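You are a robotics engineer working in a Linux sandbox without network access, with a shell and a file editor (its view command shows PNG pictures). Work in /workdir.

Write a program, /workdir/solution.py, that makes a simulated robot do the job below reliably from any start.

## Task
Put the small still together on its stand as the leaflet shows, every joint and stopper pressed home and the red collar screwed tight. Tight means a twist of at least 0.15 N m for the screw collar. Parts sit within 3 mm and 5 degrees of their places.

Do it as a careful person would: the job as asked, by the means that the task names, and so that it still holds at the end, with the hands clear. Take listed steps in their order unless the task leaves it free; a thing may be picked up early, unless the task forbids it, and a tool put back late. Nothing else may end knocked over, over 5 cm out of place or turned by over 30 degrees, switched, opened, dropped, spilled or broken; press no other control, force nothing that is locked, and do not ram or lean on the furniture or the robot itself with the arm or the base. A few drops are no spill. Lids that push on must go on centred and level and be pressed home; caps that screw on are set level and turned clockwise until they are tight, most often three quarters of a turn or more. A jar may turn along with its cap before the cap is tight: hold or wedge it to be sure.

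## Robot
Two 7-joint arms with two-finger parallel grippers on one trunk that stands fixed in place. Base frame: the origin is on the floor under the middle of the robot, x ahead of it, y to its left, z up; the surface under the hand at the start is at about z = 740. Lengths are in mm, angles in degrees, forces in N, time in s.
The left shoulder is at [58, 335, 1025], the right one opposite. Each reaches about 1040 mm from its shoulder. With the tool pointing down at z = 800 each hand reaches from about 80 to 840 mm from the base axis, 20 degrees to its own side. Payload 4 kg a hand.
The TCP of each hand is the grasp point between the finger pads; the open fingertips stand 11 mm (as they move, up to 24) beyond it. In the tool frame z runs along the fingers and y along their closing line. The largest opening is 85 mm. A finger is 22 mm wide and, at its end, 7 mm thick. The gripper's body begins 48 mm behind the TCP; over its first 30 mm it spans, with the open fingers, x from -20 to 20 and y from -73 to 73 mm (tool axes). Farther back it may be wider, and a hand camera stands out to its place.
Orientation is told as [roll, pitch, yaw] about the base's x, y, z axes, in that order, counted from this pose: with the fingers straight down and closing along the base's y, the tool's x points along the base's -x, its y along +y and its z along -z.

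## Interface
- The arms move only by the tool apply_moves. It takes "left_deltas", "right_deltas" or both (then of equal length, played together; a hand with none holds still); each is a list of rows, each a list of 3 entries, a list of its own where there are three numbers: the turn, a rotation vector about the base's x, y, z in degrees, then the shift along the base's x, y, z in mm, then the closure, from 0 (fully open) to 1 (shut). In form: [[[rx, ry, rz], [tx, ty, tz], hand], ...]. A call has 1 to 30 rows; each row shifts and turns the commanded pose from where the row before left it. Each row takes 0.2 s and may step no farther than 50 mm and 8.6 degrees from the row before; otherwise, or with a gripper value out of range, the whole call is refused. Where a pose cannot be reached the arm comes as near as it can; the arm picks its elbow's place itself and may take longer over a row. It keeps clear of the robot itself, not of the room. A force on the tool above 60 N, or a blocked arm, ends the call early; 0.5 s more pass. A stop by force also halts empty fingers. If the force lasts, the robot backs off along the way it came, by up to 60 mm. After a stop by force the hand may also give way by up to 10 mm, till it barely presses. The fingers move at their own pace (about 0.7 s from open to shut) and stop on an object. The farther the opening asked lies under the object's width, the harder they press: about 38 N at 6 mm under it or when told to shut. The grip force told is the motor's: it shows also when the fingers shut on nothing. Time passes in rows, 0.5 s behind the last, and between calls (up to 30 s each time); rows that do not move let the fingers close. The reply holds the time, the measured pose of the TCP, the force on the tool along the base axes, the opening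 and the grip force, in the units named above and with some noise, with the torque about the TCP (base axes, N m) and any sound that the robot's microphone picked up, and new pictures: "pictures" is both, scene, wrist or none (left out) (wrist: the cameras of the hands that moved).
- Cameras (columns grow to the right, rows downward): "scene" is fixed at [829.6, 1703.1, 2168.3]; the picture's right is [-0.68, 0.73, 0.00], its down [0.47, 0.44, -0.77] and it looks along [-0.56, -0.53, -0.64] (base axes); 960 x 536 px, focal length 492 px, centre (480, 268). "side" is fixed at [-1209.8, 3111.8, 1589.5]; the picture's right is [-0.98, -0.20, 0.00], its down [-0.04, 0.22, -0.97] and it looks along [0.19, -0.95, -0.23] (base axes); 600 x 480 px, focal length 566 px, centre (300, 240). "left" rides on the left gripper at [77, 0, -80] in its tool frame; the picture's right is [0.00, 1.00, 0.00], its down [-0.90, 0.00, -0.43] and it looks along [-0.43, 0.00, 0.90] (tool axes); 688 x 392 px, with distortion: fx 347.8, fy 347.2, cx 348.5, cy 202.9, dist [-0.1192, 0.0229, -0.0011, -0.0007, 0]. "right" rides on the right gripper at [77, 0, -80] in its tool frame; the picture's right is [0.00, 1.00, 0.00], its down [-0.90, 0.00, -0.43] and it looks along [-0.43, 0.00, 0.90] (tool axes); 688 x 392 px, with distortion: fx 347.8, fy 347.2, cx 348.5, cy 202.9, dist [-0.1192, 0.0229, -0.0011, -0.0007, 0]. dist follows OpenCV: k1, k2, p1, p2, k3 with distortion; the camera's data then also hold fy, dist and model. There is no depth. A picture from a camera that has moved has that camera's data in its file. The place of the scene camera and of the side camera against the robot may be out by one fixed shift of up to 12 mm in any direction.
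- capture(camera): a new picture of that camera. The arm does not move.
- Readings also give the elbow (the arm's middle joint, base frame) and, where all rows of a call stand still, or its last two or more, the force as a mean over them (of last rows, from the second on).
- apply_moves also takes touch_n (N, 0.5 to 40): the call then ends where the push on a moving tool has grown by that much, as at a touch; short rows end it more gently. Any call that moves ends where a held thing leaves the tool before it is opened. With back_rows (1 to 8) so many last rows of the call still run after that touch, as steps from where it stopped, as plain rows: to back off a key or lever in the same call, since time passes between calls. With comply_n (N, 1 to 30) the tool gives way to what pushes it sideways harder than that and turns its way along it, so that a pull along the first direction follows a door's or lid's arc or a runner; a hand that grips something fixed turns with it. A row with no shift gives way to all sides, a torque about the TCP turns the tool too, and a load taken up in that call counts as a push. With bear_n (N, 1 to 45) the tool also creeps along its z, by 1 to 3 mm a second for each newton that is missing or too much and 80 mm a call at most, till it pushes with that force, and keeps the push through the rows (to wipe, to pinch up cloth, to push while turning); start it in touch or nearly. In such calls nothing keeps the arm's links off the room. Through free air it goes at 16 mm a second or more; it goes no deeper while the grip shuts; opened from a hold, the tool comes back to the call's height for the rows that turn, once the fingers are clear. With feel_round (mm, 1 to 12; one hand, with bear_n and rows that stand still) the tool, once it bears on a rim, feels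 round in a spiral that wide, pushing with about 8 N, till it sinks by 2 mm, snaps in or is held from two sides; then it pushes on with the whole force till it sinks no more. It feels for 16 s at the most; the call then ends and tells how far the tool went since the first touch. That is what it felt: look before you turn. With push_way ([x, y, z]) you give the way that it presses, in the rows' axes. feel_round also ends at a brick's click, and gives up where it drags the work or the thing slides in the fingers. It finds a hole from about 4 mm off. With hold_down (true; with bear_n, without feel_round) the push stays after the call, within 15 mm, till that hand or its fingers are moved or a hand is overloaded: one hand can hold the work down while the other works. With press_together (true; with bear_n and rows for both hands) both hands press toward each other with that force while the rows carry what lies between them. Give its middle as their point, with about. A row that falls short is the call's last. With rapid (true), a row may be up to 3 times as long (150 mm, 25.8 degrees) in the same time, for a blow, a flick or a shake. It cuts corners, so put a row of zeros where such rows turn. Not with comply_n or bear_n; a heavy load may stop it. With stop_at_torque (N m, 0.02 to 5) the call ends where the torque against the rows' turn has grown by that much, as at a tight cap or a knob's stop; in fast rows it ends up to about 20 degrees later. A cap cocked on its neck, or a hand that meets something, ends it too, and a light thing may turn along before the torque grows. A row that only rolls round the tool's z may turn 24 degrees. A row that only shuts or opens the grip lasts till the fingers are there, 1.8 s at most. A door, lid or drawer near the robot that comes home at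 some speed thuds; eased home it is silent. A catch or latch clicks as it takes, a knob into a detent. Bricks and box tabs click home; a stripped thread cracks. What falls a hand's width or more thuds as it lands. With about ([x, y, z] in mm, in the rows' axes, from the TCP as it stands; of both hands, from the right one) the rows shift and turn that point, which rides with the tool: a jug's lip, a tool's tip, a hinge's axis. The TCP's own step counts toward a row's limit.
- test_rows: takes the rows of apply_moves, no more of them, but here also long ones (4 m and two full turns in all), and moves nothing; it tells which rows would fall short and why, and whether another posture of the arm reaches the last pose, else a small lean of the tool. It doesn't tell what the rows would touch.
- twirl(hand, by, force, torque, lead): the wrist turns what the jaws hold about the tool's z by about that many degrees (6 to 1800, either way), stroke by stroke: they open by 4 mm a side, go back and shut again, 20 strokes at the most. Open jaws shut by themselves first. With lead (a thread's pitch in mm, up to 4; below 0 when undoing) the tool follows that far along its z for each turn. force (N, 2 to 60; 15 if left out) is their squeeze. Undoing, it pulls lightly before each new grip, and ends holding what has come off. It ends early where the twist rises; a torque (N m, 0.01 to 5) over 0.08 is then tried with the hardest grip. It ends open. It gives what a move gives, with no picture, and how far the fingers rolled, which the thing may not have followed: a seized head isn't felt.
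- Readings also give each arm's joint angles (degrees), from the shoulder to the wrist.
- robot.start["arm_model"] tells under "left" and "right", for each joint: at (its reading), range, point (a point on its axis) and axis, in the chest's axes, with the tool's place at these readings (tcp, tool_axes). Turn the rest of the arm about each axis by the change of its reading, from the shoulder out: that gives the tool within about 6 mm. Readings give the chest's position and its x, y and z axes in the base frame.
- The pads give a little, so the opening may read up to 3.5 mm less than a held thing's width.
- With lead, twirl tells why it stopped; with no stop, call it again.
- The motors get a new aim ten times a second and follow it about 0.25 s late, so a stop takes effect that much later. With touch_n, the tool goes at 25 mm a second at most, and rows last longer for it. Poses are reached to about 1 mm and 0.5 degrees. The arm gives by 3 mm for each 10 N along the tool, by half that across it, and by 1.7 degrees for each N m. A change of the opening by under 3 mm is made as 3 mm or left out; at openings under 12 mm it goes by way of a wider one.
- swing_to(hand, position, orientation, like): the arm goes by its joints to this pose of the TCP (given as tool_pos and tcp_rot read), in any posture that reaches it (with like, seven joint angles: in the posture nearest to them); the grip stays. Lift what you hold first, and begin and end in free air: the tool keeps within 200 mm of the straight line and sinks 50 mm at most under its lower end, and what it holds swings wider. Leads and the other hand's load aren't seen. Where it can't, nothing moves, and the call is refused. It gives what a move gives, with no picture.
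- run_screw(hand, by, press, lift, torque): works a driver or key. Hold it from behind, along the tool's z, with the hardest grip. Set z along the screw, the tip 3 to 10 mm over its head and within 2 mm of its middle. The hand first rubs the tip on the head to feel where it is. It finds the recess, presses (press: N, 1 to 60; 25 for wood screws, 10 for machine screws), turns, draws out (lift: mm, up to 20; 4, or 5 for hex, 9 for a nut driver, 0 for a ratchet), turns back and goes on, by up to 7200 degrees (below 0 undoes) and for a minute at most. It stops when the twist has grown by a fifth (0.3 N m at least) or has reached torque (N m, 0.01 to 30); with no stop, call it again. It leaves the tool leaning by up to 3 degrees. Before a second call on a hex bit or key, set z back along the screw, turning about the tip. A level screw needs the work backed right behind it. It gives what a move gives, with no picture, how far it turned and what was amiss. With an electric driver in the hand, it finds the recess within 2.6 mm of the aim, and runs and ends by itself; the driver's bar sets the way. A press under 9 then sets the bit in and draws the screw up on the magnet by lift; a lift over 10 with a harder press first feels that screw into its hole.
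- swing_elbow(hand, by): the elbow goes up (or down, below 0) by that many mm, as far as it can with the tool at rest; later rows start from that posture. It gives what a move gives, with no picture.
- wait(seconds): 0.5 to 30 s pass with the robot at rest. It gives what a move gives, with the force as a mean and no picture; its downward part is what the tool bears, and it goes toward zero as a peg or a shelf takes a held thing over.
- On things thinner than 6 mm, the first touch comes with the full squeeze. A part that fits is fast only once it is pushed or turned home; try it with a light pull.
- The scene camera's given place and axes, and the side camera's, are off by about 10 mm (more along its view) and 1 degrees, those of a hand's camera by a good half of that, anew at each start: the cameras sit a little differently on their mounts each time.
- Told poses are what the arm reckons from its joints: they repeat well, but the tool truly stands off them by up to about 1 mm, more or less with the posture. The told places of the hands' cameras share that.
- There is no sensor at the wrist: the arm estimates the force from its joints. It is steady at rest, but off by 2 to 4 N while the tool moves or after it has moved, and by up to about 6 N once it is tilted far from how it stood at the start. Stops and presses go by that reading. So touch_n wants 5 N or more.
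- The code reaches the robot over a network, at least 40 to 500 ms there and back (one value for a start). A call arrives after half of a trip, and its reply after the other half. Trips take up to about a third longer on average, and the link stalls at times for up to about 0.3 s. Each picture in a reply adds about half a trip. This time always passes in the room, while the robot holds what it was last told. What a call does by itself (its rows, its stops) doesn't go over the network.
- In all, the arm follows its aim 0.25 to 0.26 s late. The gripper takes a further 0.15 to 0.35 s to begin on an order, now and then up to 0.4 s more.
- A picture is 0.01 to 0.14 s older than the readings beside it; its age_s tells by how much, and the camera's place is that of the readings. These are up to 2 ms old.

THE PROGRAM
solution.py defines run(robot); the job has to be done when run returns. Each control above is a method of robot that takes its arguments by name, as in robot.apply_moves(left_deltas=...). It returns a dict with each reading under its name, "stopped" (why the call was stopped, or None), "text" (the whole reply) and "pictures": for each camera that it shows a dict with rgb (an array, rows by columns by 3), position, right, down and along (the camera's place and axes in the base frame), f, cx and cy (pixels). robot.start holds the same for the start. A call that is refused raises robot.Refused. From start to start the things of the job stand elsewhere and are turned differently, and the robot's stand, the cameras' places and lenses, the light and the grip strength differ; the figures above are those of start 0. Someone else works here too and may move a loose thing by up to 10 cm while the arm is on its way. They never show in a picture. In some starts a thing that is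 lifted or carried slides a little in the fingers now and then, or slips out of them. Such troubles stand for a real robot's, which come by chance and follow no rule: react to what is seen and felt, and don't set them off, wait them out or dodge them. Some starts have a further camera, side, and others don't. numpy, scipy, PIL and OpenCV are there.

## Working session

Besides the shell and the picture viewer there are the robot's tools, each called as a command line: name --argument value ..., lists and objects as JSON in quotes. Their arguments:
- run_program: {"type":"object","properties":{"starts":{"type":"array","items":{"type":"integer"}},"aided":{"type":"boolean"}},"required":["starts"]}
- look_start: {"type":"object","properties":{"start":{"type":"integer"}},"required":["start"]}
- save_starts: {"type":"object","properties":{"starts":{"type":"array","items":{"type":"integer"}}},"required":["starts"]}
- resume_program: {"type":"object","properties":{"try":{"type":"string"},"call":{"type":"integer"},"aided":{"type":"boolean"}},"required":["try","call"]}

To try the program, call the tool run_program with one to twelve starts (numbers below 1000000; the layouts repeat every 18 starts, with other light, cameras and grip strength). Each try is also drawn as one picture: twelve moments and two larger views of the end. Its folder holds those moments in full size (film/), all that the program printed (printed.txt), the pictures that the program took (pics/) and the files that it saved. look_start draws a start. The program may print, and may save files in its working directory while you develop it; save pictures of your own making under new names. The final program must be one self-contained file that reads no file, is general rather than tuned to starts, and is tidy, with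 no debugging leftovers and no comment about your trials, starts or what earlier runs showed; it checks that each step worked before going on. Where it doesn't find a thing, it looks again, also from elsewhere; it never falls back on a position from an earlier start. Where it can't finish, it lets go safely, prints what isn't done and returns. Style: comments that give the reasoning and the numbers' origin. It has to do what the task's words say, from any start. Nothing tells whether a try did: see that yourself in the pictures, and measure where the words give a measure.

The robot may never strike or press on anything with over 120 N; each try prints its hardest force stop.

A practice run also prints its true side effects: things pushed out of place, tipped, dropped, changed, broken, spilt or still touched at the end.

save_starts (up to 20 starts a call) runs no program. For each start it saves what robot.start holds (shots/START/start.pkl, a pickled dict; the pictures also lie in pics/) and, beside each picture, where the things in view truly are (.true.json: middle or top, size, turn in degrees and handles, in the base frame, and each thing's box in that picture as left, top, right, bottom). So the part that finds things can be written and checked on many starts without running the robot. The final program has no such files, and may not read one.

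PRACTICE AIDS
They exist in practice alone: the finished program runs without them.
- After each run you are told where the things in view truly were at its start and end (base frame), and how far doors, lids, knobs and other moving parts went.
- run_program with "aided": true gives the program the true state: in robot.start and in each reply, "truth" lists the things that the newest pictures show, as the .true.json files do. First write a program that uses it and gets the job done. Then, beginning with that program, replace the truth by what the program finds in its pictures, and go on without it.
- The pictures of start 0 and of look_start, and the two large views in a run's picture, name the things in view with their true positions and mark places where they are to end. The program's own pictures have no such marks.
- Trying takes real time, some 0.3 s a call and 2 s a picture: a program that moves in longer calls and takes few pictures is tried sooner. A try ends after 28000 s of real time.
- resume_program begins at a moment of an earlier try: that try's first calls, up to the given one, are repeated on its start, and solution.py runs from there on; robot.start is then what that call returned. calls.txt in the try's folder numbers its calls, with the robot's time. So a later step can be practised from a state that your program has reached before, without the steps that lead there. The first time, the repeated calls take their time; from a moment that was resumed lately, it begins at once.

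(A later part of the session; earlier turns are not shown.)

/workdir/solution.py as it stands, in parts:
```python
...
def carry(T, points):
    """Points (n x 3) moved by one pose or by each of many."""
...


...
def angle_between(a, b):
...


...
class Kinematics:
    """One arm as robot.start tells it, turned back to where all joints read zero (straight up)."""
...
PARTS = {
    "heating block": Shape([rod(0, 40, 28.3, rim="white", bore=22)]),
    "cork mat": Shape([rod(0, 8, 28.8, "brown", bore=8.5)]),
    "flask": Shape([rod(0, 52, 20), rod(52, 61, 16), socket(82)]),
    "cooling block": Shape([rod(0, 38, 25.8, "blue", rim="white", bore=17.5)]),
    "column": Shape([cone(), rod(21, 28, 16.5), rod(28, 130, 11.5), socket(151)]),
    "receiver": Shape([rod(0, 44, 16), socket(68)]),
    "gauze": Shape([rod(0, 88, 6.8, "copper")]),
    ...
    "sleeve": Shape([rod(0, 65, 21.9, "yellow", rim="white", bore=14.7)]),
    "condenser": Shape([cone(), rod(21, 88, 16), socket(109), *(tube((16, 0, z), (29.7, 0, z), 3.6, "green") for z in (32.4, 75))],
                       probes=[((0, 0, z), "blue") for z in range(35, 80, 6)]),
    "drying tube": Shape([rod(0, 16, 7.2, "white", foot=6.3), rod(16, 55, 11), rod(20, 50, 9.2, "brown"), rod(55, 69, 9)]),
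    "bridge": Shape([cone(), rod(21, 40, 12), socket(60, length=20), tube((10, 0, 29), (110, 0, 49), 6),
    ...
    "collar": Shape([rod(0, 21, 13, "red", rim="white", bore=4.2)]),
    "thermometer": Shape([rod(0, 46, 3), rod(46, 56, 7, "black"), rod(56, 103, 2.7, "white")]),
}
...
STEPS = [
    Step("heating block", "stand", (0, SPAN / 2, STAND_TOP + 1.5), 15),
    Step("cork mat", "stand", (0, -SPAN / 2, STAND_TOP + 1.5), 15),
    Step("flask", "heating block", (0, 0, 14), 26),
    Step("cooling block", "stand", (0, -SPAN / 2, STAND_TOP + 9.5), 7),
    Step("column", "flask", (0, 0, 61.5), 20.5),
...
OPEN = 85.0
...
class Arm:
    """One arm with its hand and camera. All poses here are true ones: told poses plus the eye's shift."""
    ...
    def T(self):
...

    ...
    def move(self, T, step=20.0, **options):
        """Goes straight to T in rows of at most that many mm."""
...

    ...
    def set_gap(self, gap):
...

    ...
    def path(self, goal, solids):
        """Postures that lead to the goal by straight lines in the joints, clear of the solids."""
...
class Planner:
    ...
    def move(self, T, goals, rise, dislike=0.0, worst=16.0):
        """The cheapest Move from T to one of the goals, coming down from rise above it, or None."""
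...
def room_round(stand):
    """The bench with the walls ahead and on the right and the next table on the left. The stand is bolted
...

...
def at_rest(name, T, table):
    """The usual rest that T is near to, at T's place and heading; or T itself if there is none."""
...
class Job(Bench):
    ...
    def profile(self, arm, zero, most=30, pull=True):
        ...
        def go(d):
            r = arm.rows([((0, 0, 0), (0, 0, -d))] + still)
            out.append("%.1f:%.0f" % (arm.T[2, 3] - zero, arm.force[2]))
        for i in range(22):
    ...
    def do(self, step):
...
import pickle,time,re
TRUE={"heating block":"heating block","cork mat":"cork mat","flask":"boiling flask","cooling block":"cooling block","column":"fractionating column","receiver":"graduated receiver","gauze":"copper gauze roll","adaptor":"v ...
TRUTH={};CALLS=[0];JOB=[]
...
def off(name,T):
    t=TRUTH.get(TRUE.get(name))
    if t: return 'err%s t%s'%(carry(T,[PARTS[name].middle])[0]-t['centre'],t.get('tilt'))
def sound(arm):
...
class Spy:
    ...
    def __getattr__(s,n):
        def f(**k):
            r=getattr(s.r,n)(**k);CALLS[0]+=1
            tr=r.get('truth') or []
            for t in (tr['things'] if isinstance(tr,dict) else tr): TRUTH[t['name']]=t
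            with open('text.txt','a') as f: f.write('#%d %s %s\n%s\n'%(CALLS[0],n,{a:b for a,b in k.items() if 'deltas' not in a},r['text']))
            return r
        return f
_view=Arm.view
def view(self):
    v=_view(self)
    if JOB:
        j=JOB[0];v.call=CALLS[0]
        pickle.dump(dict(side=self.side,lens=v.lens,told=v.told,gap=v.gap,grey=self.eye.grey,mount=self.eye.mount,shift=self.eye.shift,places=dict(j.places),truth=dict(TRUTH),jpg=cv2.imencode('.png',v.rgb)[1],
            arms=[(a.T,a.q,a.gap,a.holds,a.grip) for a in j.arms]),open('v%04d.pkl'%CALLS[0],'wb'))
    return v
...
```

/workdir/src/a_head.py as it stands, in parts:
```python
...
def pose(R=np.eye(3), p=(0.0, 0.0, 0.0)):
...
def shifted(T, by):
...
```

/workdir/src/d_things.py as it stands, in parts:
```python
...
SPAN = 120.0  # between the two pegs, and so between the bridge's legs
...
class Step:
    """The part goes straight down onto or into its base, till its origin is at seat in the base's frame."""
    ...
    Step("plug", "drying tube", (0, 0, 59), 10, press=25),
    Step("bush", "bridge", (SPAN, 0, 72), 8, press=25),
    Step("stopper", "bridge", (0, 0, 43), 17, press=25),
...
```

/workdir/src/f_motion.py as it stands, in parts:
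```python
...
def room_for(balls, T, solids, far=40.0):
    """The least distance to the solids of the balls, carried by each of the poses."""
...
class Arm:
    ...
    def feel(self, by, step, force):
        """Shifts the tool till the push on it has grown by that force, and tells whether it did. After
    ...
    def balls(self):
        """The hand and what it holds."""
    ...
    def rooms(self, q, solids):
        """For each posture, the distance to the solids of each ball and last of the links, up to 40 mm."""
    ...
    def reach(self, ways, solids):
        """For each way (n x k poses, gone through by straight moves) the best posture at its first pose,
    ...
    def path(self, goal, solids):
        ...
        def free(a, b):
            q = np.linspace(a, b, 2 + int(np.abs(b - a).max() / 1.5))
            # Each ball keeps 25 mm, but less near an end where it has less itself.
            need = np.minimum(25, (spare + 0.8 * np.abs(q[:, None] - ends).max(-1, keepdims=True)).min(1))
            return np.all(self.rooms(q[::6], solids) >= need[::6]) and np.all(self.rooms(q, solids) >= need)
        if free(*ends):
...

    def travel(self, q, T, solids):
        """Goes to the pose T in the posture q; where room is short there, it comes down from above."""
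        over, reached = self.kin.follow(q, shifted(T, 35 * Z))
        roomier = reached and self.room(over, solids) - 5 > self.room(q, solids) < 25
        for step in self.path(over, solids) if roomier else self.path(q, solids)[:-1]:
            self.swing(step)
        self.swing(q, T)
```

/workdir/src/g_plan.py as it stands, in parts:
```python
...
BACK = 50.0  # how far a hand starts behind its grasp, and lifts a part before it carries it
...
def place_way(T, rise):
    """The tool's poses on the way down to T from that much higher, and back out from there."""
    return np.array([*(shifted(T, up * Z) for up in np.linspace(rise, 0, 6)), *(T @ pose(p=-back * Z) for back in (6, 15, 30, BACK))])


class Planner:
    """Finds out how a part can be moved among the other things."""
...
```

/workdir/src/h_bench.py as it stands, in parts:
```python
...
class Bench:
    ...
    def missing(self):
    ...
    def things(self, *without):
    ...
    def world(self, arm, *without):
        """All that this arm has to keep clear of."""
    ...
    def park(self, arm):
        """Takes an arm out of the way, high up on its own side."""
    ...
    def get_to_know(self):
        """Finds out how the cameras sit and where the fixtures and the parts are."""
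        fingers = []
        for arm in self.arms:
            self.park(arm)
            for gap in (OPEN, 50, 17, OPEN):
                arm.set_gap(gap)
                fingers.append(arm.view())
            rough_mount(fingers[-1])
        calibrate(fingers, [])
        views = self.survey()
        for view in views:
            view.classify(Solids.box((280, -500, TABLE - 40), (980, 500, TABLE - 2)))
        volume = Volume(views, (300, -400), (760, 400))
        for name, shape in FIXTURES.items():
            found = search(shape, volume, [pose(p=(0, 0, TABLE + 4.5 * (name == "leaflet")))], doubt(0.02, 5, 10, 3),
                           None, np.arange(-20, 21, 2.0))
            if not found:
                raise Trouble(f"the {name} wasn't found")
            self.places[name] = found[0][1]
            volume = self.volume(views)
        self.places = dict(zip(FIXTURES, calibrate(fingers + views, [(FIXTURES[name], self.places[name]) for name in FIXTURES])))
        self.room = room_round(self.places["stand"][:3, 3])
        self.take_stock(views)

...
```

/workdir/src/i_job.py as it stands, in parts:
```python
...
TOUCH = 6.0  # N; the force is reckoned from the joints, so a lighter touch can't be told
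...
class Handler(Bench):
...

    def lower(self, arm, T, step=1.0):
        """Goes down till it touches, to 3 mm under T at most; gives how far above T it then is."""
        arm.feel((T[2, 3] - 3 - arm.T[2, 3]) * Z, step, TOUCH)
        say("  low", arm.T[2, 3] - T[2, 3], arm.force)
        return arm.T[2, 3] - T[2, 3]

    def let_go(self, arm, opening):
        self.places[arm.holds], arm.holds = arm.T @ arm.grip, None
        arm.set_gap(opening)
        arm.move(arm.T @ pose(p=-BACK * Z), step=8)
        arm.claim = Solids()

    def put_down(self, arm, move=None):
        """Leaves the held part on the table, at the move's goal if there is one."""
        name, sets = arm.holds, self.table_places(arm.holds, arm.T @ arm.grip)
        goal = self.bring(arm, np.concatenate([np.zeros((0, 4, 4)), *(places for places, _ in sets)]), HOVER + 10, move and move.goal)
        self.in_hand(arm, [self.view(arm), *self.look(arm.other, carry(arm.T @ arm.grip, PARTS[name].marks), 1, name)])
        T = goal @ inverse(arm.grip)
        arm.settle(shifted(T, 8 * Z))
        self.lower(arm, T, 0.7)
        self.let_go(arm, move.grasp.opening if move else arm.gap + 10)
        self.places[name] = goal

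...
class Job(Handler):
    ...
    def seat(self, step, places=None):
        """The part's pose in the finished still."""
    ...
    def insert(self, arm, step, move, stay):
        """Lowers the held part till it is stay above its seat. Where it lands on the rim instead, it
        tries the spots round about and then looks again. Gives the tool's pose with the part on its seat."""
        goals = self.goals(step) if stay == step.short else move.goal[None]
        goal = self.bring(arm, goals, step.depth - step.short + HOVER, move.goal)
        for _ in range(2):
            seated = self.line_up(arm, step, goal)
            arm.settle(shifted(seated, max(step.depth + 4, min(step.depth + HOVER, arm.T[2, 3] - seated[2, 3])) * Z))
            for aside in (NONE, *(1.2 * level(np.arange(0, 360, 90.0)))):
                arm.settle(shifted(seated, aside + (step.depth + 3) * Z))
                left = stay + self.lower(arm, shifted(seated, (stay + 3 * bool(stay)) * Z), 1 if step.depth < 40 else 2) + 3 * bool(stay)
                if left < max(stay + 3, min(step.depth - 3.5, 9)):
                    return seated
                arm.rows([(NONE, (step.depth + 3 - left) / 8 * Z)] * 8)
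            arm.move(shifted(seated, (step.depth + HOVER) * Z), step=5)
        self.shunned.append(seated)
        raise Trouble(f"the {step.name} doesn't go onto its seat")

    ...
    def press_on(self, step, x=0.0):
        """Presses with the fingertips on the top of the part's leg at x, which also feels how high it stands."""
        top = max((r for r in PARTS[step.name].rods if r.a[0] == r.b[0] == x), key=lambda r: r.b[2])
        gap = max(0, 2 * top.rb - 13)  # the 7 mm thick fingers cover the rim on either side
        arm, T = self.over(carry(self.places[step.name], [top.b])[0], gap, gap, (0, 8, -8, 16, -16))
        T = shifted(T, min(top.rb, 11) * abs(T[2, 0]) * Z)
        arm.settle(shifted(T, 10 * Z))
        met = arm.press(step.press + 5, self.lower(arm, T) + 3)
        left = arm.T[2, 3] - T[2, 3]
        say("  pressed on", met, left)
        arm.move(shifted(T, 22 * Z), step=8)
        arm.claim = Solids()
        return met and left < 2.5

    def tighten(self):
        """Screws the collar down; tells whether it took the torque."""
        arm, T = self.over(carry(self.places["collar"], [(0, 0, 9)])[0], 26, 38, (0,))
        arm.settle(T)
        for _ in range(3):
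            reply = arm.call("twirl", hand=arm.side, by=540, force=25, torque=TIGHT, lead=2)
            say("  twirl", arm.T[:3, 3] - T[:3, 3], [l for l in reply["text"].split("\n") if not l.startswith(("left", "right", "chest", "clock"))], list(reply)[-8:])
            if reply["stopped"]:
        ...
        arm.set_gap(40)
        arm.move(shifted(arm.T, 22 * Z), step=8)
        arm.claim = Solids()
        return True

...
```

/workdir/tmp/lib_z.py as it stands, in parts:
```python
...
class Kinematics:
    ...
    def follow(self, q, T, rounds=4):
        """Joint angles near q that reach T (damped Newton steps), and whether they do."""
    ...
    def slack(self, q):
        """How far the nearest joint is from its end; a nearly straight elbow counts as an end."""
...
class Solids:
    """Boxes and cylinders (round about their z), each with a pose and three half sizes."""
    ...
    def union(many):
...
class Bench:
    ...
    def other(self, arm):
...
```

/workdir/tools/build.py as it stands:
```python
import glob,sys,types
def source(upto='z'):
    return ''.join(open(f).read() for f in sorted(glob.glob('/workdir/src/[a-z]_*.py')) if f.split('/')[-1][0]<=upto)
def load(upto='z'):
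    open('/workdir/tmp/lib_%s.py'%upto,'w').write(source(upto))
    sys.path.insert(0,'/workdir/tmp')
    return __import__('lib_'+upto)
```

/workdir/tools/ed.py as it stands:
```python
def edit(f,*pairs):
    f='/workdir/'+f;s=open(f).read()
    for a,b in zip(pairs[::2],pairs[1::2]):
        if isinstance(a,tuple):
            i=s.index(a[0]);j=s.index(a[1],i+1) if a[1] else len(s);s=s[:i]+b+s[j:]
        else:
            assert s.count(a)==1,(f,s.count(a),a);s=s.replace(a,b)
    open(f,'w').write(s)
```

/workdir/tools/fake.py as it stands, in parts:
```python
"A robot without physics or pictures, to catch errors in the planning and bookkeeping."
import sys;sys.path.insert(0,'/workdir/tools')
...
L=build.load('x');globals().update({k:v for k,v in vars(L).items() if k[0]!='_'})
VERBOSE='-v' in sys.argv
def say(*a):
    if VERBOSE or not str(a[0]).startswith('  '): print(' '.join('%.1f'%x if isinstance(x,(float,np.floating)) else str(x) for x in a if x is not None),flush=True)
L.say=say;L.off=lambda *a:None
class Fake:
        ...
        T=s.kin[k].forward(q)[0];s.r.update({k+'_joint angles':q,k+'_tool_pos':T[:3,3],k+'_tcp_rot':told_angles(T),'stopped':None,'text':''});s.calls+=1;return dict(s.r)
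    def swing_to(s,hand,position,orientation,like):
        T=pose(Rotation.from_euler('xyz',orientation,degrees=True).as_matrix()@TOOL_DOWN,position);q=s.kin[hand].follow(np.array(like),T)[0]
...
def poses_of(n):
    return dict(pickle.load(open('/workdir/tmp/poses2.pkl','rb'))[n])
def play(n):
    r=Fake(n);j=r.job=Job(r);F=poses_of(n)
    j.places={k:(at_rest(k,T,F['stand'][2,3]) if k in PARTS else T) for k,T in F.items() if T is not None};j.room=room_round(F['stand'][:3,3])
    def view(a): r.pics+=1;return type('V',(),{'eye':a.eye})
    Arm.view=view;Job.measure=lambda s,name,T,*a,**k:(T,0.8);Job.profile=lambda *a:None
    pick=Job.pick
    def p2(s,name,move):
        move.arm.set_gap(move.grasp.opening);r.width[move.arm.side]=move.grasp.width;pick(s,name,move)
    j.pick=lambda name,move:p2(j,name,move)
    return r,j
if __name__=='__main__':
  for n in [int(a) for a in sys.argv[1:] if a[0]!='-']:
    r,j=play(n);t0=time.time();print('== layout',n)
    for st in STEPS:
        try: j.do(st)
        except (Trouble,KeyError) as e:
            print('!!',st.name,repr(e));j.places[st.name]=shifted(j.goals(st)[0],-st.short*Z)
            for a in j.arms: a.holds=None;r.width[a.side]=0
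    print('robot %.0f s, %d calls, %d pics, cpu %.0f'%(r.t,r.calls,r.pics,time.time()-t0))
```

```bash
cd /workdir; cat > tmp/dbg.py <<'E'

import pickle,time,re,base64,zlib
TRUE={"heating block":"heating block","cork mat":"cork mat","flask":"boiling flask","cooling block":"cooling block","column":"fractionating column","receiver":"graduated receiver","gauze":"copper gauze roll","adaptor":"vent adaptor","sleeve":"lagging sleeve","condenser":"coil condenser","drying tube":"drying tube","bridge":"still bridge","plug":"vent plug","bush":"sealing bush","stopper":"joint stopper","collar":"screw collar","thermometer":"stem thermometer"}
TRUTH={};CALLS=[0];JOB=[];START={};CLOCK=[0];FINE=True
np.set_printoptions(precision=1,suppress=True,linewidth=200)
def say(*a):
    t=' '.join('%.2f'%x if isinstance(x,(float,np.floating)) else re.sub(r'\s+',' ',str(x)).replace('[ ','[').replace('-0. ','0 ').replace('. ',' ').replace('.]',']') for x in a if x is not None)
    with open('say.txt','a') as f: f.write('%d %s%s\n'%(CALLS[0],t,'' if t[0]==' ' else ' @%d'%CLOCK[0]))
def off(name,T):
    t=TRUTH.get(TRUE.get(name))
    if t: return 'err%s t%s'%(carry(T,[PARTS[name].middle])[0]-t['centre'],t.get('tilt'))
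class Spy:
    def __init__(s,r): s.r=r;s.start={**START,**r.start};s.Refused=r.Refused
    def __getattr__(s,n):
        def f(**k):
            try: r=getattr(s.r,n)(**k)
            except s.r.Refused as e: say('  refused',n,str(e));raise
            CALLS[0]+=1;CLOCK[0]=r.get('clock',CLOCK[0])
            tr=r.get('truth') or []
            for t in (tr['things'] if isinstance(tr,dict) else tr): TRUTH[t['name']]=t
            odd=[l for l in r['text'].split('\n') if l and not re.match(r'(left|right)[_ ]|clock|chest|taken|stopped in row \d+ \(\w+ hand\): the force on the tool changed by as',l)]
            if odd and n!='capture' and n!='twirl': say('  note',' | '.join(odd)[:200])
            with open('text.txt','a') as f: f.write('#%d %s %s\n%s\n'%(CALLS[0],n,{a:b for a,b in k.items() if 'deltas' not in a and a not in('position','orientation','like')},r['text']))
            return r
        return f
_view=Arm.view
def view(self):
    v=_view(self)
    if JOB:
        j=JOB[0];v.call=CALLS[0]
        pickle.dump(dict(side=self.side,lens=v.lens,told=v.told,gap=v.gap,grey=self.eye.grey,mount=self.eye.mount,shift=self.eye.shift,places=dict(j.places),fitted=list(j.fitted),truth=dict(TRUTH),jpg=cv2.imencode('.jpg',v.rgb,[1,96,cv2.IMWRITE_JPEG_SAMPLING_FACTOR,cv2.IMWRITE_JPEG_SAMPLING_FACTOR_444])[1],
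            arms=[(a.T,a.q,a.gap,a.holds,a.grip) for a in j.arms]),open('v%04d.pkl'%CALLS[0],'wb'))
    return v
Arm.view=view
_press=Arm.press
def press(self,force,give,step=5.0):
    out,z0,rows=[],self.T[2,3],self.rows
    def logged(*a,**k):
        r=rows(*a,**k);out.append('%.1f:%.0f'%(self.T[2,3]-z0,self.force[2]));side.append(self.force[:2]);return r
    self.rows,side=logged,[]
    try: return _press(self,force,give,1.5 if FINE else step)
    finally: del self.rows;say('  press',' '.join(out),side[-2] if len(side)>1 else None)
Arm.press=press
def wrap_log(name):
    f=getattr(Job,name)
    def g(self,*a,**k):
        before=dict(self.places);r=f(self,*a,**k)
        ch=[n for n in PARTS if (n in before)!=(n in self.places) or n in before and np.abs(before[n]-self.places[n]).max()>0.01]
        def bad(n):
            t=TRUTH.get(TRUE[n]);return not t or np.linalg.norm(carry(self.places[n],[PARTS[n].middle])[0]-t['centre'])>3.5
        if len(ch)>8: ch=[n for n in ch if n not in self.places or TRUTH and bad(n)]
        say(name,[x for x in a if isinstance(x,str)],'; '.join('%s %s'%(n,'%s t%d %s'%(carry(self.places[n],[PARTS[n].middle])[0].round(),angle_between(self.places[n][:3,2],Z),off(n,self.places[n]) or '') if n in self.places else 'gone') for n in ch),'missing',sorted(self.missing()));return r
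    setattr(Job,name,g)
wrap_log('take_stock');wrap_log('inspect')
_advance=Job.advance
def advance(self,step):
    if not any(a.holds for a in self.arms):
        pickle.dump(dict(start={k:v for k,v in START.items() if k!='pictures' and k!='truth'},places=self.places,fitted=self.fitted,arms=[(a.eye.mount,a.eye.shift,a.eye.grey,a.lag,a.closure) for a in self.arms],calls=CALLS[0]),open('s%04d.pkl'%CALLS[0],'wb'))
    return _advance(self,step)
Job.advance=advance
_init=Job.__init__
def init(self,robot): _init(self,robot);JOB.append(self)
Job.__init__=init
_run=run
def run(robot):
    import traceback
    if 'RESUME' in globals():
        S=pickle.loads(zlib.decompress(base64.b64decode(RESUME)));START.update(S['start']);CALLS[0]=S['calls']
        K=Kinematics.__init__;Kinematics.__init__=lambda s,start,side:K(s,S['start'],side)
        def prepare(self):
            self.places,self.fitted=S['places'],S['fitted'];self.room=room_round(self.places['stand'][:3,3]);self.unfound=self.missing()
            for a,x in zip(self.arms,S['arms']): a.eye.mount,a.eye.shift,a.eye.grey,a.lag,a.closure=x
            for a in self.arms: a.set_gap(OPEN*(1-a.closure))
        Job.prepare=prepare
    else: START.update(robot.start)
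    try: _run(Spy(robot))
    except Exception: say(traceback.format_exc()[-700:]);print(traceback.format_exc()[-300:])
    print('cpu',round(time.process_time()),'calls',CALLS[0],'fitted',len(JOB[0].fitted))
E
cat > tools/mk.py <<'E'
"mk.py [extra files] [state.pkl]"
import sys,base64,zlib;sys.path.insert(0,'/workdir/tools')
import build
src=build.source('z')+''.join(open(f).read() if f.endswith('.py') else 'RESUME=%r\n'%base64.b64encode(zlib.compress(open(f,'rb').read())) for f in sys.argv[1:])
compile(src,'solution.py','exec');open('/workdir/solution.py','w').write(src)
E
PYTHONPATH=tools python - <<'E'
from ed import edit
edit('tools/fake.py',('def play(n):',None),'''def play(n):
    r=Fake(n);j=r.job=Job(r);F=poses_of(n)
    j.places={k:(at_rest(k,T,F['stand'][2,3]) if k in PARTS else T) for k,T in F.items() if T is not None};j.room=room_round(F['stand'][:3,3])
    def view(a): r.pics+=1;return type('V',(),{'eye':a.eye})
    Arm.view=view;L.best_fit=lambda shape,T,*a,**k:(T,0.8);Arm.press=lambda *a:True
    lower=Job.lower
    def l2(arm,T,*a,**k):
        h=lower(j,arm,T,*a,**k)
        if T[2,3]<1e9 and not(arm.holds=='gauze'): arm.move(T);h=0
        return h
    j.lower=l2;j.get_to_know=lambda:None;j.inspect=lambda name:None
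    pick=Job.pick
    def p2(s,name,move):
        move.arm.set_gap(move.grasp.opening);r.width[move.arm.side]=move.grasp.width
        try: pick(s,name,move)
        except Trouble: r.width[move.arm.side]=0;raise
    j.pick=lambda name,move:p2(j,name,move)
    return r,j
if __name__=='__main__':
  for n in [int(a) for a in sys.argv[1:] if a[0]!='-']:
    r,j=play(n);t0=time.time();print('== layout',n);j.prepare()
    for st in STEPS:
        try: j.do(st)
        except Trouble as e:
            print('!!',st.name,repr(e));j.places[st.name]=j.seat(st);j.fitted.append(st.name)
            for a in j.arms: a.holds=None;r.width[a.side]=0
    print('robot %.0f s, %d calls, %d pics, cpu %.0f'%(r.t,r.calls,r.pics,time.time()-t0))
''',"if VERBOSE or not str(a[0]).startswith('  '):","if VERBOSE or not str(a[0]).startswith('  ') or 'cornered' in str(a[0]):")
E
(timeout 560 python tools/fake.py 12 0 > tmp/o1.txt 2>&1 & timeout 560 python tools/fake.py 13 8 > tmp/o2.txt 2>&1; wait); cat tmp/o1.txt tmp/o2.txt | cut -c1-150
```

```text
== layout 12
  cornered? heating block 0.3 0.3
  cornered? cork mat 2.0 2.0
  cornered? flask 0.6 0.6
  cornered? drying tube 0.3 0.3
  cornered? stopper 0.6 0.6
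heating block left True 0.3 [594.9  22.1 762.3] tilts 15.0 15.0
cork mat right True 3.0 [594.8 -97.9 762.3] tilts 0.0 0.0
flask left True 0.7 [594.9  22.1 776.3] tilts 0.0 0.0
cooling block right True 0.7 [594.8 -97.9 770.3] tilts 0.0 0.0
column left True 1.8 [594.9  22.1 837.3] tilts 47.0 45.0
receiver right True 1.2 [594.8 -97.9 784.3] tilts 30.0 30.0
gauze left True 3.6 [594.9  22.1 911.8] tilts 15.0 15.0
adaptor left False 7.9 [594.8 -97.9 831.3] tilts 45.0 45.0
adaptor right True 0.9 [594.8 -97.9 831.3] tilts 0.0 0.0
sleeve left True 1.1 [594.9  22.1 865.3] tilts 15.0 15.0
condenser right True 3.3 [594.8 -97.9 871.3] tilts 15.0 75.0
drying tube right True 2.3 [ 594.8 -142.9  871.3] tilts 30.0 60.0
bridge left False 6.6 [398.1 380.  741. ] tilts 30.0 60.0
bridge left True 0.7 [594.8 -97.9 959.3] tilts 21.7 18.7
plug right True 4.4 [ 594.8 -142.9  930.3] tilts 30.0 60.0
aside collar right 1.7 [ 460.  -420.   740.3]
!! no way was found to take the bush
!! no way was found to take the bush
!! no way was found to take the bush
== layout 13
  cornered? flask 0.5 0.5
  cornered? column 0.6 0.6
  cornered? receiver 1.7 1.7
  cornered? condenser 2.7 2.7
  cornered? drying tube 1.6 1.6
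  cornered? plug 1.7 2.1
  cornered? stopper 9.2 8.9
heating block left True 0.5 [543.5 -27.  762.5] tilts 0.0 0.0
cork mat right True 3.0 [ 543.2 -147.   762.5] tilts 0.0 0.0
flask right True 0.7 [543.5 -27.  776.5] tilts 0.0 0.0
cooling block right True 0.1 [ 543.2 -147.   770.5] tilts 0.0 0.0
column left True 1.8 [543.5 -27.  837.5] tilts 47.0 45.0
receiver right True 0.7 [ 543.2 -147.   784.5] tilts 0.0 0.0
gauze left True 3.7 [543.5 -27.  912. ] tilts 15.0 15.0
adaptor right False 7.2 [ 543.2 -147.   831.5] tilts 0.0 90.0
adaptor right True 0.9 [ 543.2 -147.   831.5] tilts 0.0 0.0
sleeve left True 1.1 [543.5 -27.  865.5] tilts 0.0 0.0
condenser right True 0.6 [ 543.2 -147.   871.5] tilts 0.0 0.0
!! the condenser can't be brought to its place
!! the condenser can't be brought to its place
!! the condenser can't be brought to its place
!! the condenser can't be brought to its place
!! the condenser can't be brought to its place
!! the condenser can't be brought to its place
!! the condenser can't be brought to its place
!! the condenser can't be brought to its place
!! condenser Trouble("the condenser couldn't be fitted")
drying tube right True 3.3 [ 543.2 -192.   871.5] tilts 30.0 60.0
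bridge left True 6.2 [ 543.2 -147.   959.5] tilts 60.0 80.2
plug right True 6.7 [ 543.2 -192.   930.5] tilts 0.0 90.0
bush right True 5.4 [ 543.2  -27.  1031.5] tilts 0.0 0.0
stopper left False 15.9 [445.4 380.  746.1] tilts 61.6 61.9
stopper left True 4.4 [ 543.2 -147.  1002.5] tilts 27.0 45.0
collar right True 2.6 [ 543.2  -27.  1029.5] tilts 15.0 15.0
thermometer right True 0.7 [ 543.2  -27.  1004.5] tilts 15.0 15.0
robot 1121 s, 531 calls, 90 pics, cpu 114
== layout 8
  cornered? heating block 1.0 1.0
  cornered? condenser 2.6 2.8
  cornered? drying tube 1.3 1.3
  cornered? bridge 0.3 0.3
  cornered? stopper 0.9 0.9
heating block right True 0.4 [543.9  71.7 762.4] tilts 0.0 0.0
aside plug right 2.6 [ 348.9 -120.   749.1]
cork mat right True 5.4 [543.9 -48.3 762.4] tilts 0.0 0.0
flask left True 0.7 [543.9  71.7 776.4] tilts 0.0 0.0
cooling block right True 0.3 [543.9 -48.3 770.4] tilts 15.0 15.0
column left True 2.8 [543.9  71.7 837.4] tilts 35.1 60.0
receiver right True 0.3 [543.9 -48.3 784.4] tilts 0.0 0.0
gauze left True 3.6 [543.9  71.7 911.9] tilts 0.0 0.0
adaptor right False 6.7 [543.9 -48.3 831.4] tilts 0.0 90.0
adaptor right True 0.7 [543.9 -48.3 831.4] tilts 0.0 0.0
sleeve left True 0.7 [543.9  71.7 865.4] tilts 0.0 0.0
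condenser right True 0.9 [543.9 -48.3 871.4] tilts 0.0 0.0
!! the condenser can't be brought to its place
!! the condenser can't be brought to its place
!! the condenser can't be brought to its place
!! the condenser can't be brought to its place
!! the condenser can't be brought to its place
!! the condenser can't be brought to its place
!! the condenser can't be brought to its place
!! the condenser can't be brought to its place
!! condenser Trouble("the condenser couldn't be fitted")
drying tube right True 3.7 [543.9 -93.3 871.4] tilts 15.0 75.0
!! no free way for the left arm
drying tube right True 3.7 [543.9 -93.3 871.4] tilts 15.0 75.0
bridge right False 6.9 [ 473.6 -249.1  741.1] tilts 15.0 75.0
bridge right True 0.6 [543.9 -48.3 959.4] tilts 8.3 11.3
plug right True 5.4 [543.9 -93.3 930.4] tilts 15.0 75.0
bush right False 10.9 [ 420.  -260.   740.4] tilts 15.0 15.0
bush left True 6.2 [ 543.9   71.7 1031.4] tilts 0.0 0.0
stopper right True 4.3 [ 543.9  -48.3 1002.4] tilts 12.0 60.0
collar right True 2.8 [ 543.9   71.7 1029.4] tilts 15.0 15.0
thermometer right True 1.2 [ 543.9   71.7 1004.4] tilts 15.0 15.0
robot 1195 s, 562 calls, 98 pics, cpu 127
```

```bash
cd /workdir; cat > tmp/d1.py <<'E'
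import sys;sys.path.insert(0,'tools')
from fake import *
import traceback
n=int(sys.argv[1]);r,j=play(n);j.prepare=None
go=Job.go
def g(s,arm,way):
    try: go(s,arm,way)
    except NoWay as e:
        print('NoWay',e,traceback.format_exc().split('\n')[-5:-3]);W=s.world(arm)
        R=arm.rooms(arm.q,W);k=R.argmin();print(' start',arm.T[:3,3],R.min(),k,len(R),arm.q,'other',arm.other.T[:3,3]);
        q,c=arm.reach(np.reshape(way,(-1,4,4))[None],Solids.union([s.room,s.things()]));R=arm.rooms(q[0],W);print(' goal',c,q,R.min(),R.argmin());sys.exit()
Job.go=g
for st in STEPS[:int(sys.argv[2])]: j.places[st.name]=j.seat(st);j.fitted.append(st.name)
for a in j.arms: j.park(a)
for st in STEPS[int(sys.argv[2]):]: j.do(st)
E
timeout 200 python tmp/d1.py 13 8; timeout 200 python tmp/d1.py 8 8
```

```text
sleeve left True 1.1 [543.5 -27.  865.5] tilts 0.0 0.0
condenser right True 0.6 [ 543.2 -147.   871.5] tilts 0.0 0.0
NoWay no free way for the left arm ['                                                        ~~~~~~~~~^^^^^^^^^^^', '  File "/workdir/tmp/lib_x.py", line 1116, in path']
 start [ 604.7 -208.2  881.2] 27.03611721701592 68 167 [12.5 41.8  0.  76.2 -0.  62.   8.2] other [543.5 -27.  983. ]
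 goal [0.] [[ 20.6  30.4   0.   74.5  -0.   75.1 -65.6]] -16.99539461033614 166
sleeve left True 0.7 [543.9  71.7 865.4] tilts 0.0 0.0
condenser right True 0.9 [543.9 -48.3 871.4] tilts 0.0 0.0
NoWay no free way for the left arm ['                                                        ~~~~~~~~~^^^^^^^^^^^', '  File "/workdir/tmp/lib_x.py", line 1116, in path']
 start [ 560.8 -198.3  881. ] 25.767541307058753 100 167 [ 14.6  37.    0.   85.7   0.   57.2 -69.8] other [543.9  71.7 982.8]
 goal [0.] [[ 30.1  36.6   0.   63.7   0.   79.7 104.9]] -11.318414908105389 166
```

```bash
cd /workdir; PYTHONPATH=tools python - <<'E'
from ed import edit
edit('src/f_motion.py',
'''            need = np.minimum(25, (spare + 0.8 * np.abs(q[:, None] - ends).max(-1, keepdims=True)).min(1))
''','''            away = np.maximum(0, np.abs(q[:, None] - ends).max(-1, keepdims=True) - 4)
            need = np.minimum(25, (spare + 0.8 * away).min(1))
''',
'''    def travel(self''','''    def back_off(self, solids):
        """Draws the hand back along its fingers till it is clear, as far as the arm reaches."""
        way = self.T @ pose(p=-np.outer(np.arange(20, 121, 10.0), Z))
        q, reached = self.kin.follow(np.tile(self.q, (len(way), 1)), way, 6)
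        way = way[:max(1, np.cumprod(reached & (self.kin.slack(q) > 6)).sum())]
        self.move(way[np.argmax(room_for(self.balls(), way, solids, 28))], step=8)
        self.claim = Solids()

    def travel(self''')
edit('src/g_plan.py',"for back in (6, 15, 30, BACK))])\n\n\nclass Planner","for back in (6, 15, 25))])\n\n\nclass Planner")
edit('src/i_job.py','''        arm.move(arm.T @ pose(p=-BACK * Z), step=8)
        arm.claim = Solids()
''','''        arm.back_off(self.world(arm))
''','''        arm.move(shifted(T, 22 * Z), step=8)
        arm.claim = Solids()
''','''        arm.back_off(self.world(arm))
''','''        arm.move(shifted(arm.T, 22 * Z), step=8)
        arm.claim = Solids()
''','''        arm.back_off(self.world(arm))
''')
edit('src/d_things.py','Step("bush", "bridge", (SPAN, 0, 72), 8, press=25)','Step("bush", "bridge", (SPAN, 0, 72), 8, press=25, short=3)')
E
(timeout 560 python tools/fake.py 12 0 1 > tmp/o1.txt 2>&1 & timeout 560 python tools/fake.py 13 8 2 > tmp/o2.txt 2>&1; wait); cat tmp/o1.txt tmp/o2.txt | awk '!/True [0-4]\./ && !/cornered/' | cut -c1-150
```

```text
== layout 12
adaptor left False 7.9 [594.8 -97.9 831.3] tilts 45.0 45.0
bridge left False 6.6 [398.1 260.  741. ] tilts 30.0 60.0
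!! the bush doesn't go onto its seat
!! the bush doesn't go onto its seat
!! the bush doesn't go onto its seat
!! the bush doesn't go onto its seat
!! the bush doesn't go onto its seat
!! the bush doesn't go onto its seat
!! the bush doesn't go onto its seat
!! the bush doesn't go onto its seat
!! bush Trouble("the bush couldn't be fitted")
robot 2391 s, 1172 calls, 150 pics, cpu 127
== layout 0
column left True 7.5 [544.9  72.9 837.2] tilts 34.2 75.0
bridge left False 6.5 [386.4 310.9 740.9] tilts 21.1 73.5
plug right True 5.8 [544.9 -92.1 930.2] tilts 0.0 90.0
!! the bush doesn't go onto its seat
!! the bush doesn't go onto its seat
!! the bush doesn't go onto its seat
!! the bush doesn't go onto its seat
!! the bush doesn't go onto its seat
!! the bush doesn't go onto its seat
!! the bush doesn't go onto its seat
!! the bush doesn't go onto its seat
!! bush Trouble("the bush couldn't be fitted")
robot 2249 s, 1117 calls, 146 pics, cpu 140
== layout 1
aside gauze left 3.4 [341.9  78.  747.7]
aside plug right 3.0 [ 370.3 -154.4  749.7]
gauze left True 6.3 [595.6 120.6 912.4] tilts 0.0 90.0
adaptor right False 6.3 [423.3  17.1 753.1] tilts 30.0 30.0
bridge left False 6.1 [378.1 300.  741.6] tilts 43.7 45.1
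bush right True 5.9 [ 595.4  120.6 1034.9] tilts 45.0 45.0
!! the bush doesn't go onto its seat
!! no free way for the right arm
!! the bush doesn't go onto its seat
!! the bush doesn't go onto its seat
!! the bush doesn't go onto its seat
!! the bush doesn't go onto its seat
!! the bush doesn't go onto its seat
!! the bush doesn't go onto its seat
!! bush Trouble("the bush couldn't be fitted")
stopper right False 7.9 [ 412.7 -127.3  746.5] tilts 18.0 18.0
robot 2322 s, 1137 calls, 154 pics, cpu 168
== layout 13
adaptor right False 7.1 [ 543.2 -147.   831.5] tilts 0.0 90.0
bridge left True 6.1 [ 543.2 -147.   959.5] tilts 60.0 80.2
plug right True 6.6 [ 543.2 -192.   930.5] tilts 0.0 90.0
!! the bush doesn't go onto its seat
!! the bush doesn't go onto its seat
!! the bush doesn't go onto its seat
!! the bush doesn't go onto its seat
!! the bush doesn't go onto its seat
!! the bush doesn't go onto its seat
!! the bush doesn't go onto its seat
!! the bush doesn't go onto its seat
!! bush Trouble("the bush couldn't be fitted")
stopper left False 15.9 [445.4 380.  746.1] tilts 61.6 61.9
robot 2307 s, 1144 calls, 150 pics, cpu 155
== layout 8
aside plug right 2.6 [ 348.9 -120.   749.1]
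cork mat right True 5.4 [543.9 -48.3 762.4] tilts 0.0 0.0
adaptor right False 6.7 [543.9 -48.3 831.4] tilts 0.0 90.0
bridge left True 7.0 [543.9 -48.3 959.4] tilts 60.0 80.2
plug right True 5.4 [543.9 -93.3 930.4] tilts 15.0 75.0
!! the bush doesn't go onto its seat
!! the bush doesn't go onto its seat
!! the bush doesn't go onto its seat
!! the bush doesn't go onto its seat
!! the bush doesn't go onto its seat
!! the bush doesn't go onto its seat
!! the bush doesn't go onto its seat
!! the bush doesn't go onto its seat
!! bush Trouble("the bush couldn't be fitted")
robot 2372 s, 1163 calls, 150 pics, cpu 135
== layout 2
adaptor right False 5.4 [544.4 -48.2 831.6] tilts 0.0 90.0
bridge left False 6.9 [409.1 333.6 741.3] tilts 33.2 72.9
plug left False 11.8 [430.3 274.4 749.3] tilts 15.0 15.0
plug left True 5.4 [544.4 -93.2 930.6] tilts 30.0 60.0
!! the bush doesn't go onto its seat
!! the bush doesn't go onto its seat
!! the bush doesn't go onto its seat
!! the bush doesn't go onto its seat
!! the bush doesn't go onto its seat
!! the bush doesn't go onto its seat
!! the bush doesn't go onto its seat
!! the bush doesn't go onto its seat
!! bush Trouble("the bush couldn't be fitted")
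stopper right True 6.8 [ 544.4  -48.2 1002.6] tilts 29.8 60.0
robot 2403 s, 1182 calls, 154 pics, cpu 163
```

```bash
cd /workdir; PYTHONPATH=tools python - <<'E'
from ed import edit
edit('src/i_job.py',('    def lower(self','    def let_go'),'''    def lower(self, arm, T, lowest=-3.0, step=1.0):
        """Goes down till it touches or is lowest above T; gives how far above T it then is."""
        arm.feel((T[2, 3] + lowest - arm.T[2, 3]) * Z, step, TOUCH)
        say("  low", arm.T[2, 3] - T[2, 3], arm.force)
        return arm.T[2, 3] - T[2, 3]

''',"self.lower(arm, T, 0.7)","self.lower(arm, T, step=0.7)",
"left = stay + self.lower(arm, shifted(seated, (stay + 3 * bool(stay)) * Z), 1 if step.depth < 40 else 2) + 3 * bool(stay)","left = self.lower(arm, seated, stay or -3, 1 if step.depth < 40 else 2)",
"if left < max(stay + 3, min(step.depth - 3.5, 9)):","if left < min(step.depth - 3, stay + 9):")
edit('tools/fake.py',"if T[2,3]<1e9 and not(arm.holds=='gauze'): arm.move(T);h=0","if h<0: arm.move(T);h=0")
E
(timeout 560 python tools/fake.py 1 > tmp/o1.txt 2>&1 & timeout 560 python tools/fake.py 3 > tmp/o2.txt 2>&1; wait); cat tmp/o1.txt tmp/o2.txt | awk '!/True [0-4]\./' | cut -c1-150; python tools/mk.py tmp/dbg.py
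```

```text
== layout 1
  cornered? cork mat 2.4 2.4
  cornered? cooling block 0.2 0.2
  cornered? receiver 0.9 0.9
  cornered? gauze 3.4
  cornered? adaptor 1.9 1.9
  cornered? sleeve 0.9 0.9
  cornered? stopper 1.4 2.4
aside gauze left 3.4 [341.9  78.  747.7]
aside plug right 3.0 [ 370.3 -154.4  749.7]
gauze left True 6.3 [595.6 120.6 912.4] tilts 0.0 90.0
adaptor right False 6.3 [423.3  17.1 753.1] tilts 30.0 30.0
bridge left False 6.1 [378.1 300.  741.6] tilts 43.7 45.1
bush right True 5.9 [ 595.4  120.6 1034.9] tilts 45.0 45.0
stopper right False 7.9 [ 412.7 -127.3  746.5] tilts 18.0 18.0
robot 1304 s, 603 calls, 105 pics, cpu 123
== layout 3
  cornered? heating block 0.2 0.2
  cornered? sleeve 0.8 0.8
  cornered? condenser 0.3 0.3
  cornered? drying tube 2.4 2.5
  cornered? plug 1.1 1.1
  cornered? stopper 1.1 1.4
aside drying tube right 2.4 [342.8 -49.9 751.5]
aside condenser right 0.3 [ 434.5 -326.3  756.6]
!! no way was found to take the cork mat
!! no way was found to take the cork mat
!! no way was found to take the cork mat
!! no way was found to take the cork mat
!! no way was found to take the cork mat
!! no way was found to take the cork mat
!! cork mat Trouble("the cork mat couldn't be fitted")
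adaptor right False 6.6 [ 545.  -148.9  831.6] tilts 15.0 90.0
condenser right True 5.1 [ 545.  -148.9  871.6] tilts 15.0 105.0
bridge left False 6.5 [460.  198.1 741.3] tilts 60.0 30.1
plug right True 6.0 [ 545.  -193.9  930.6] tilts 15.0 75.0
robot 1143 s, 539 calls, 96 pics, cpu 100
```

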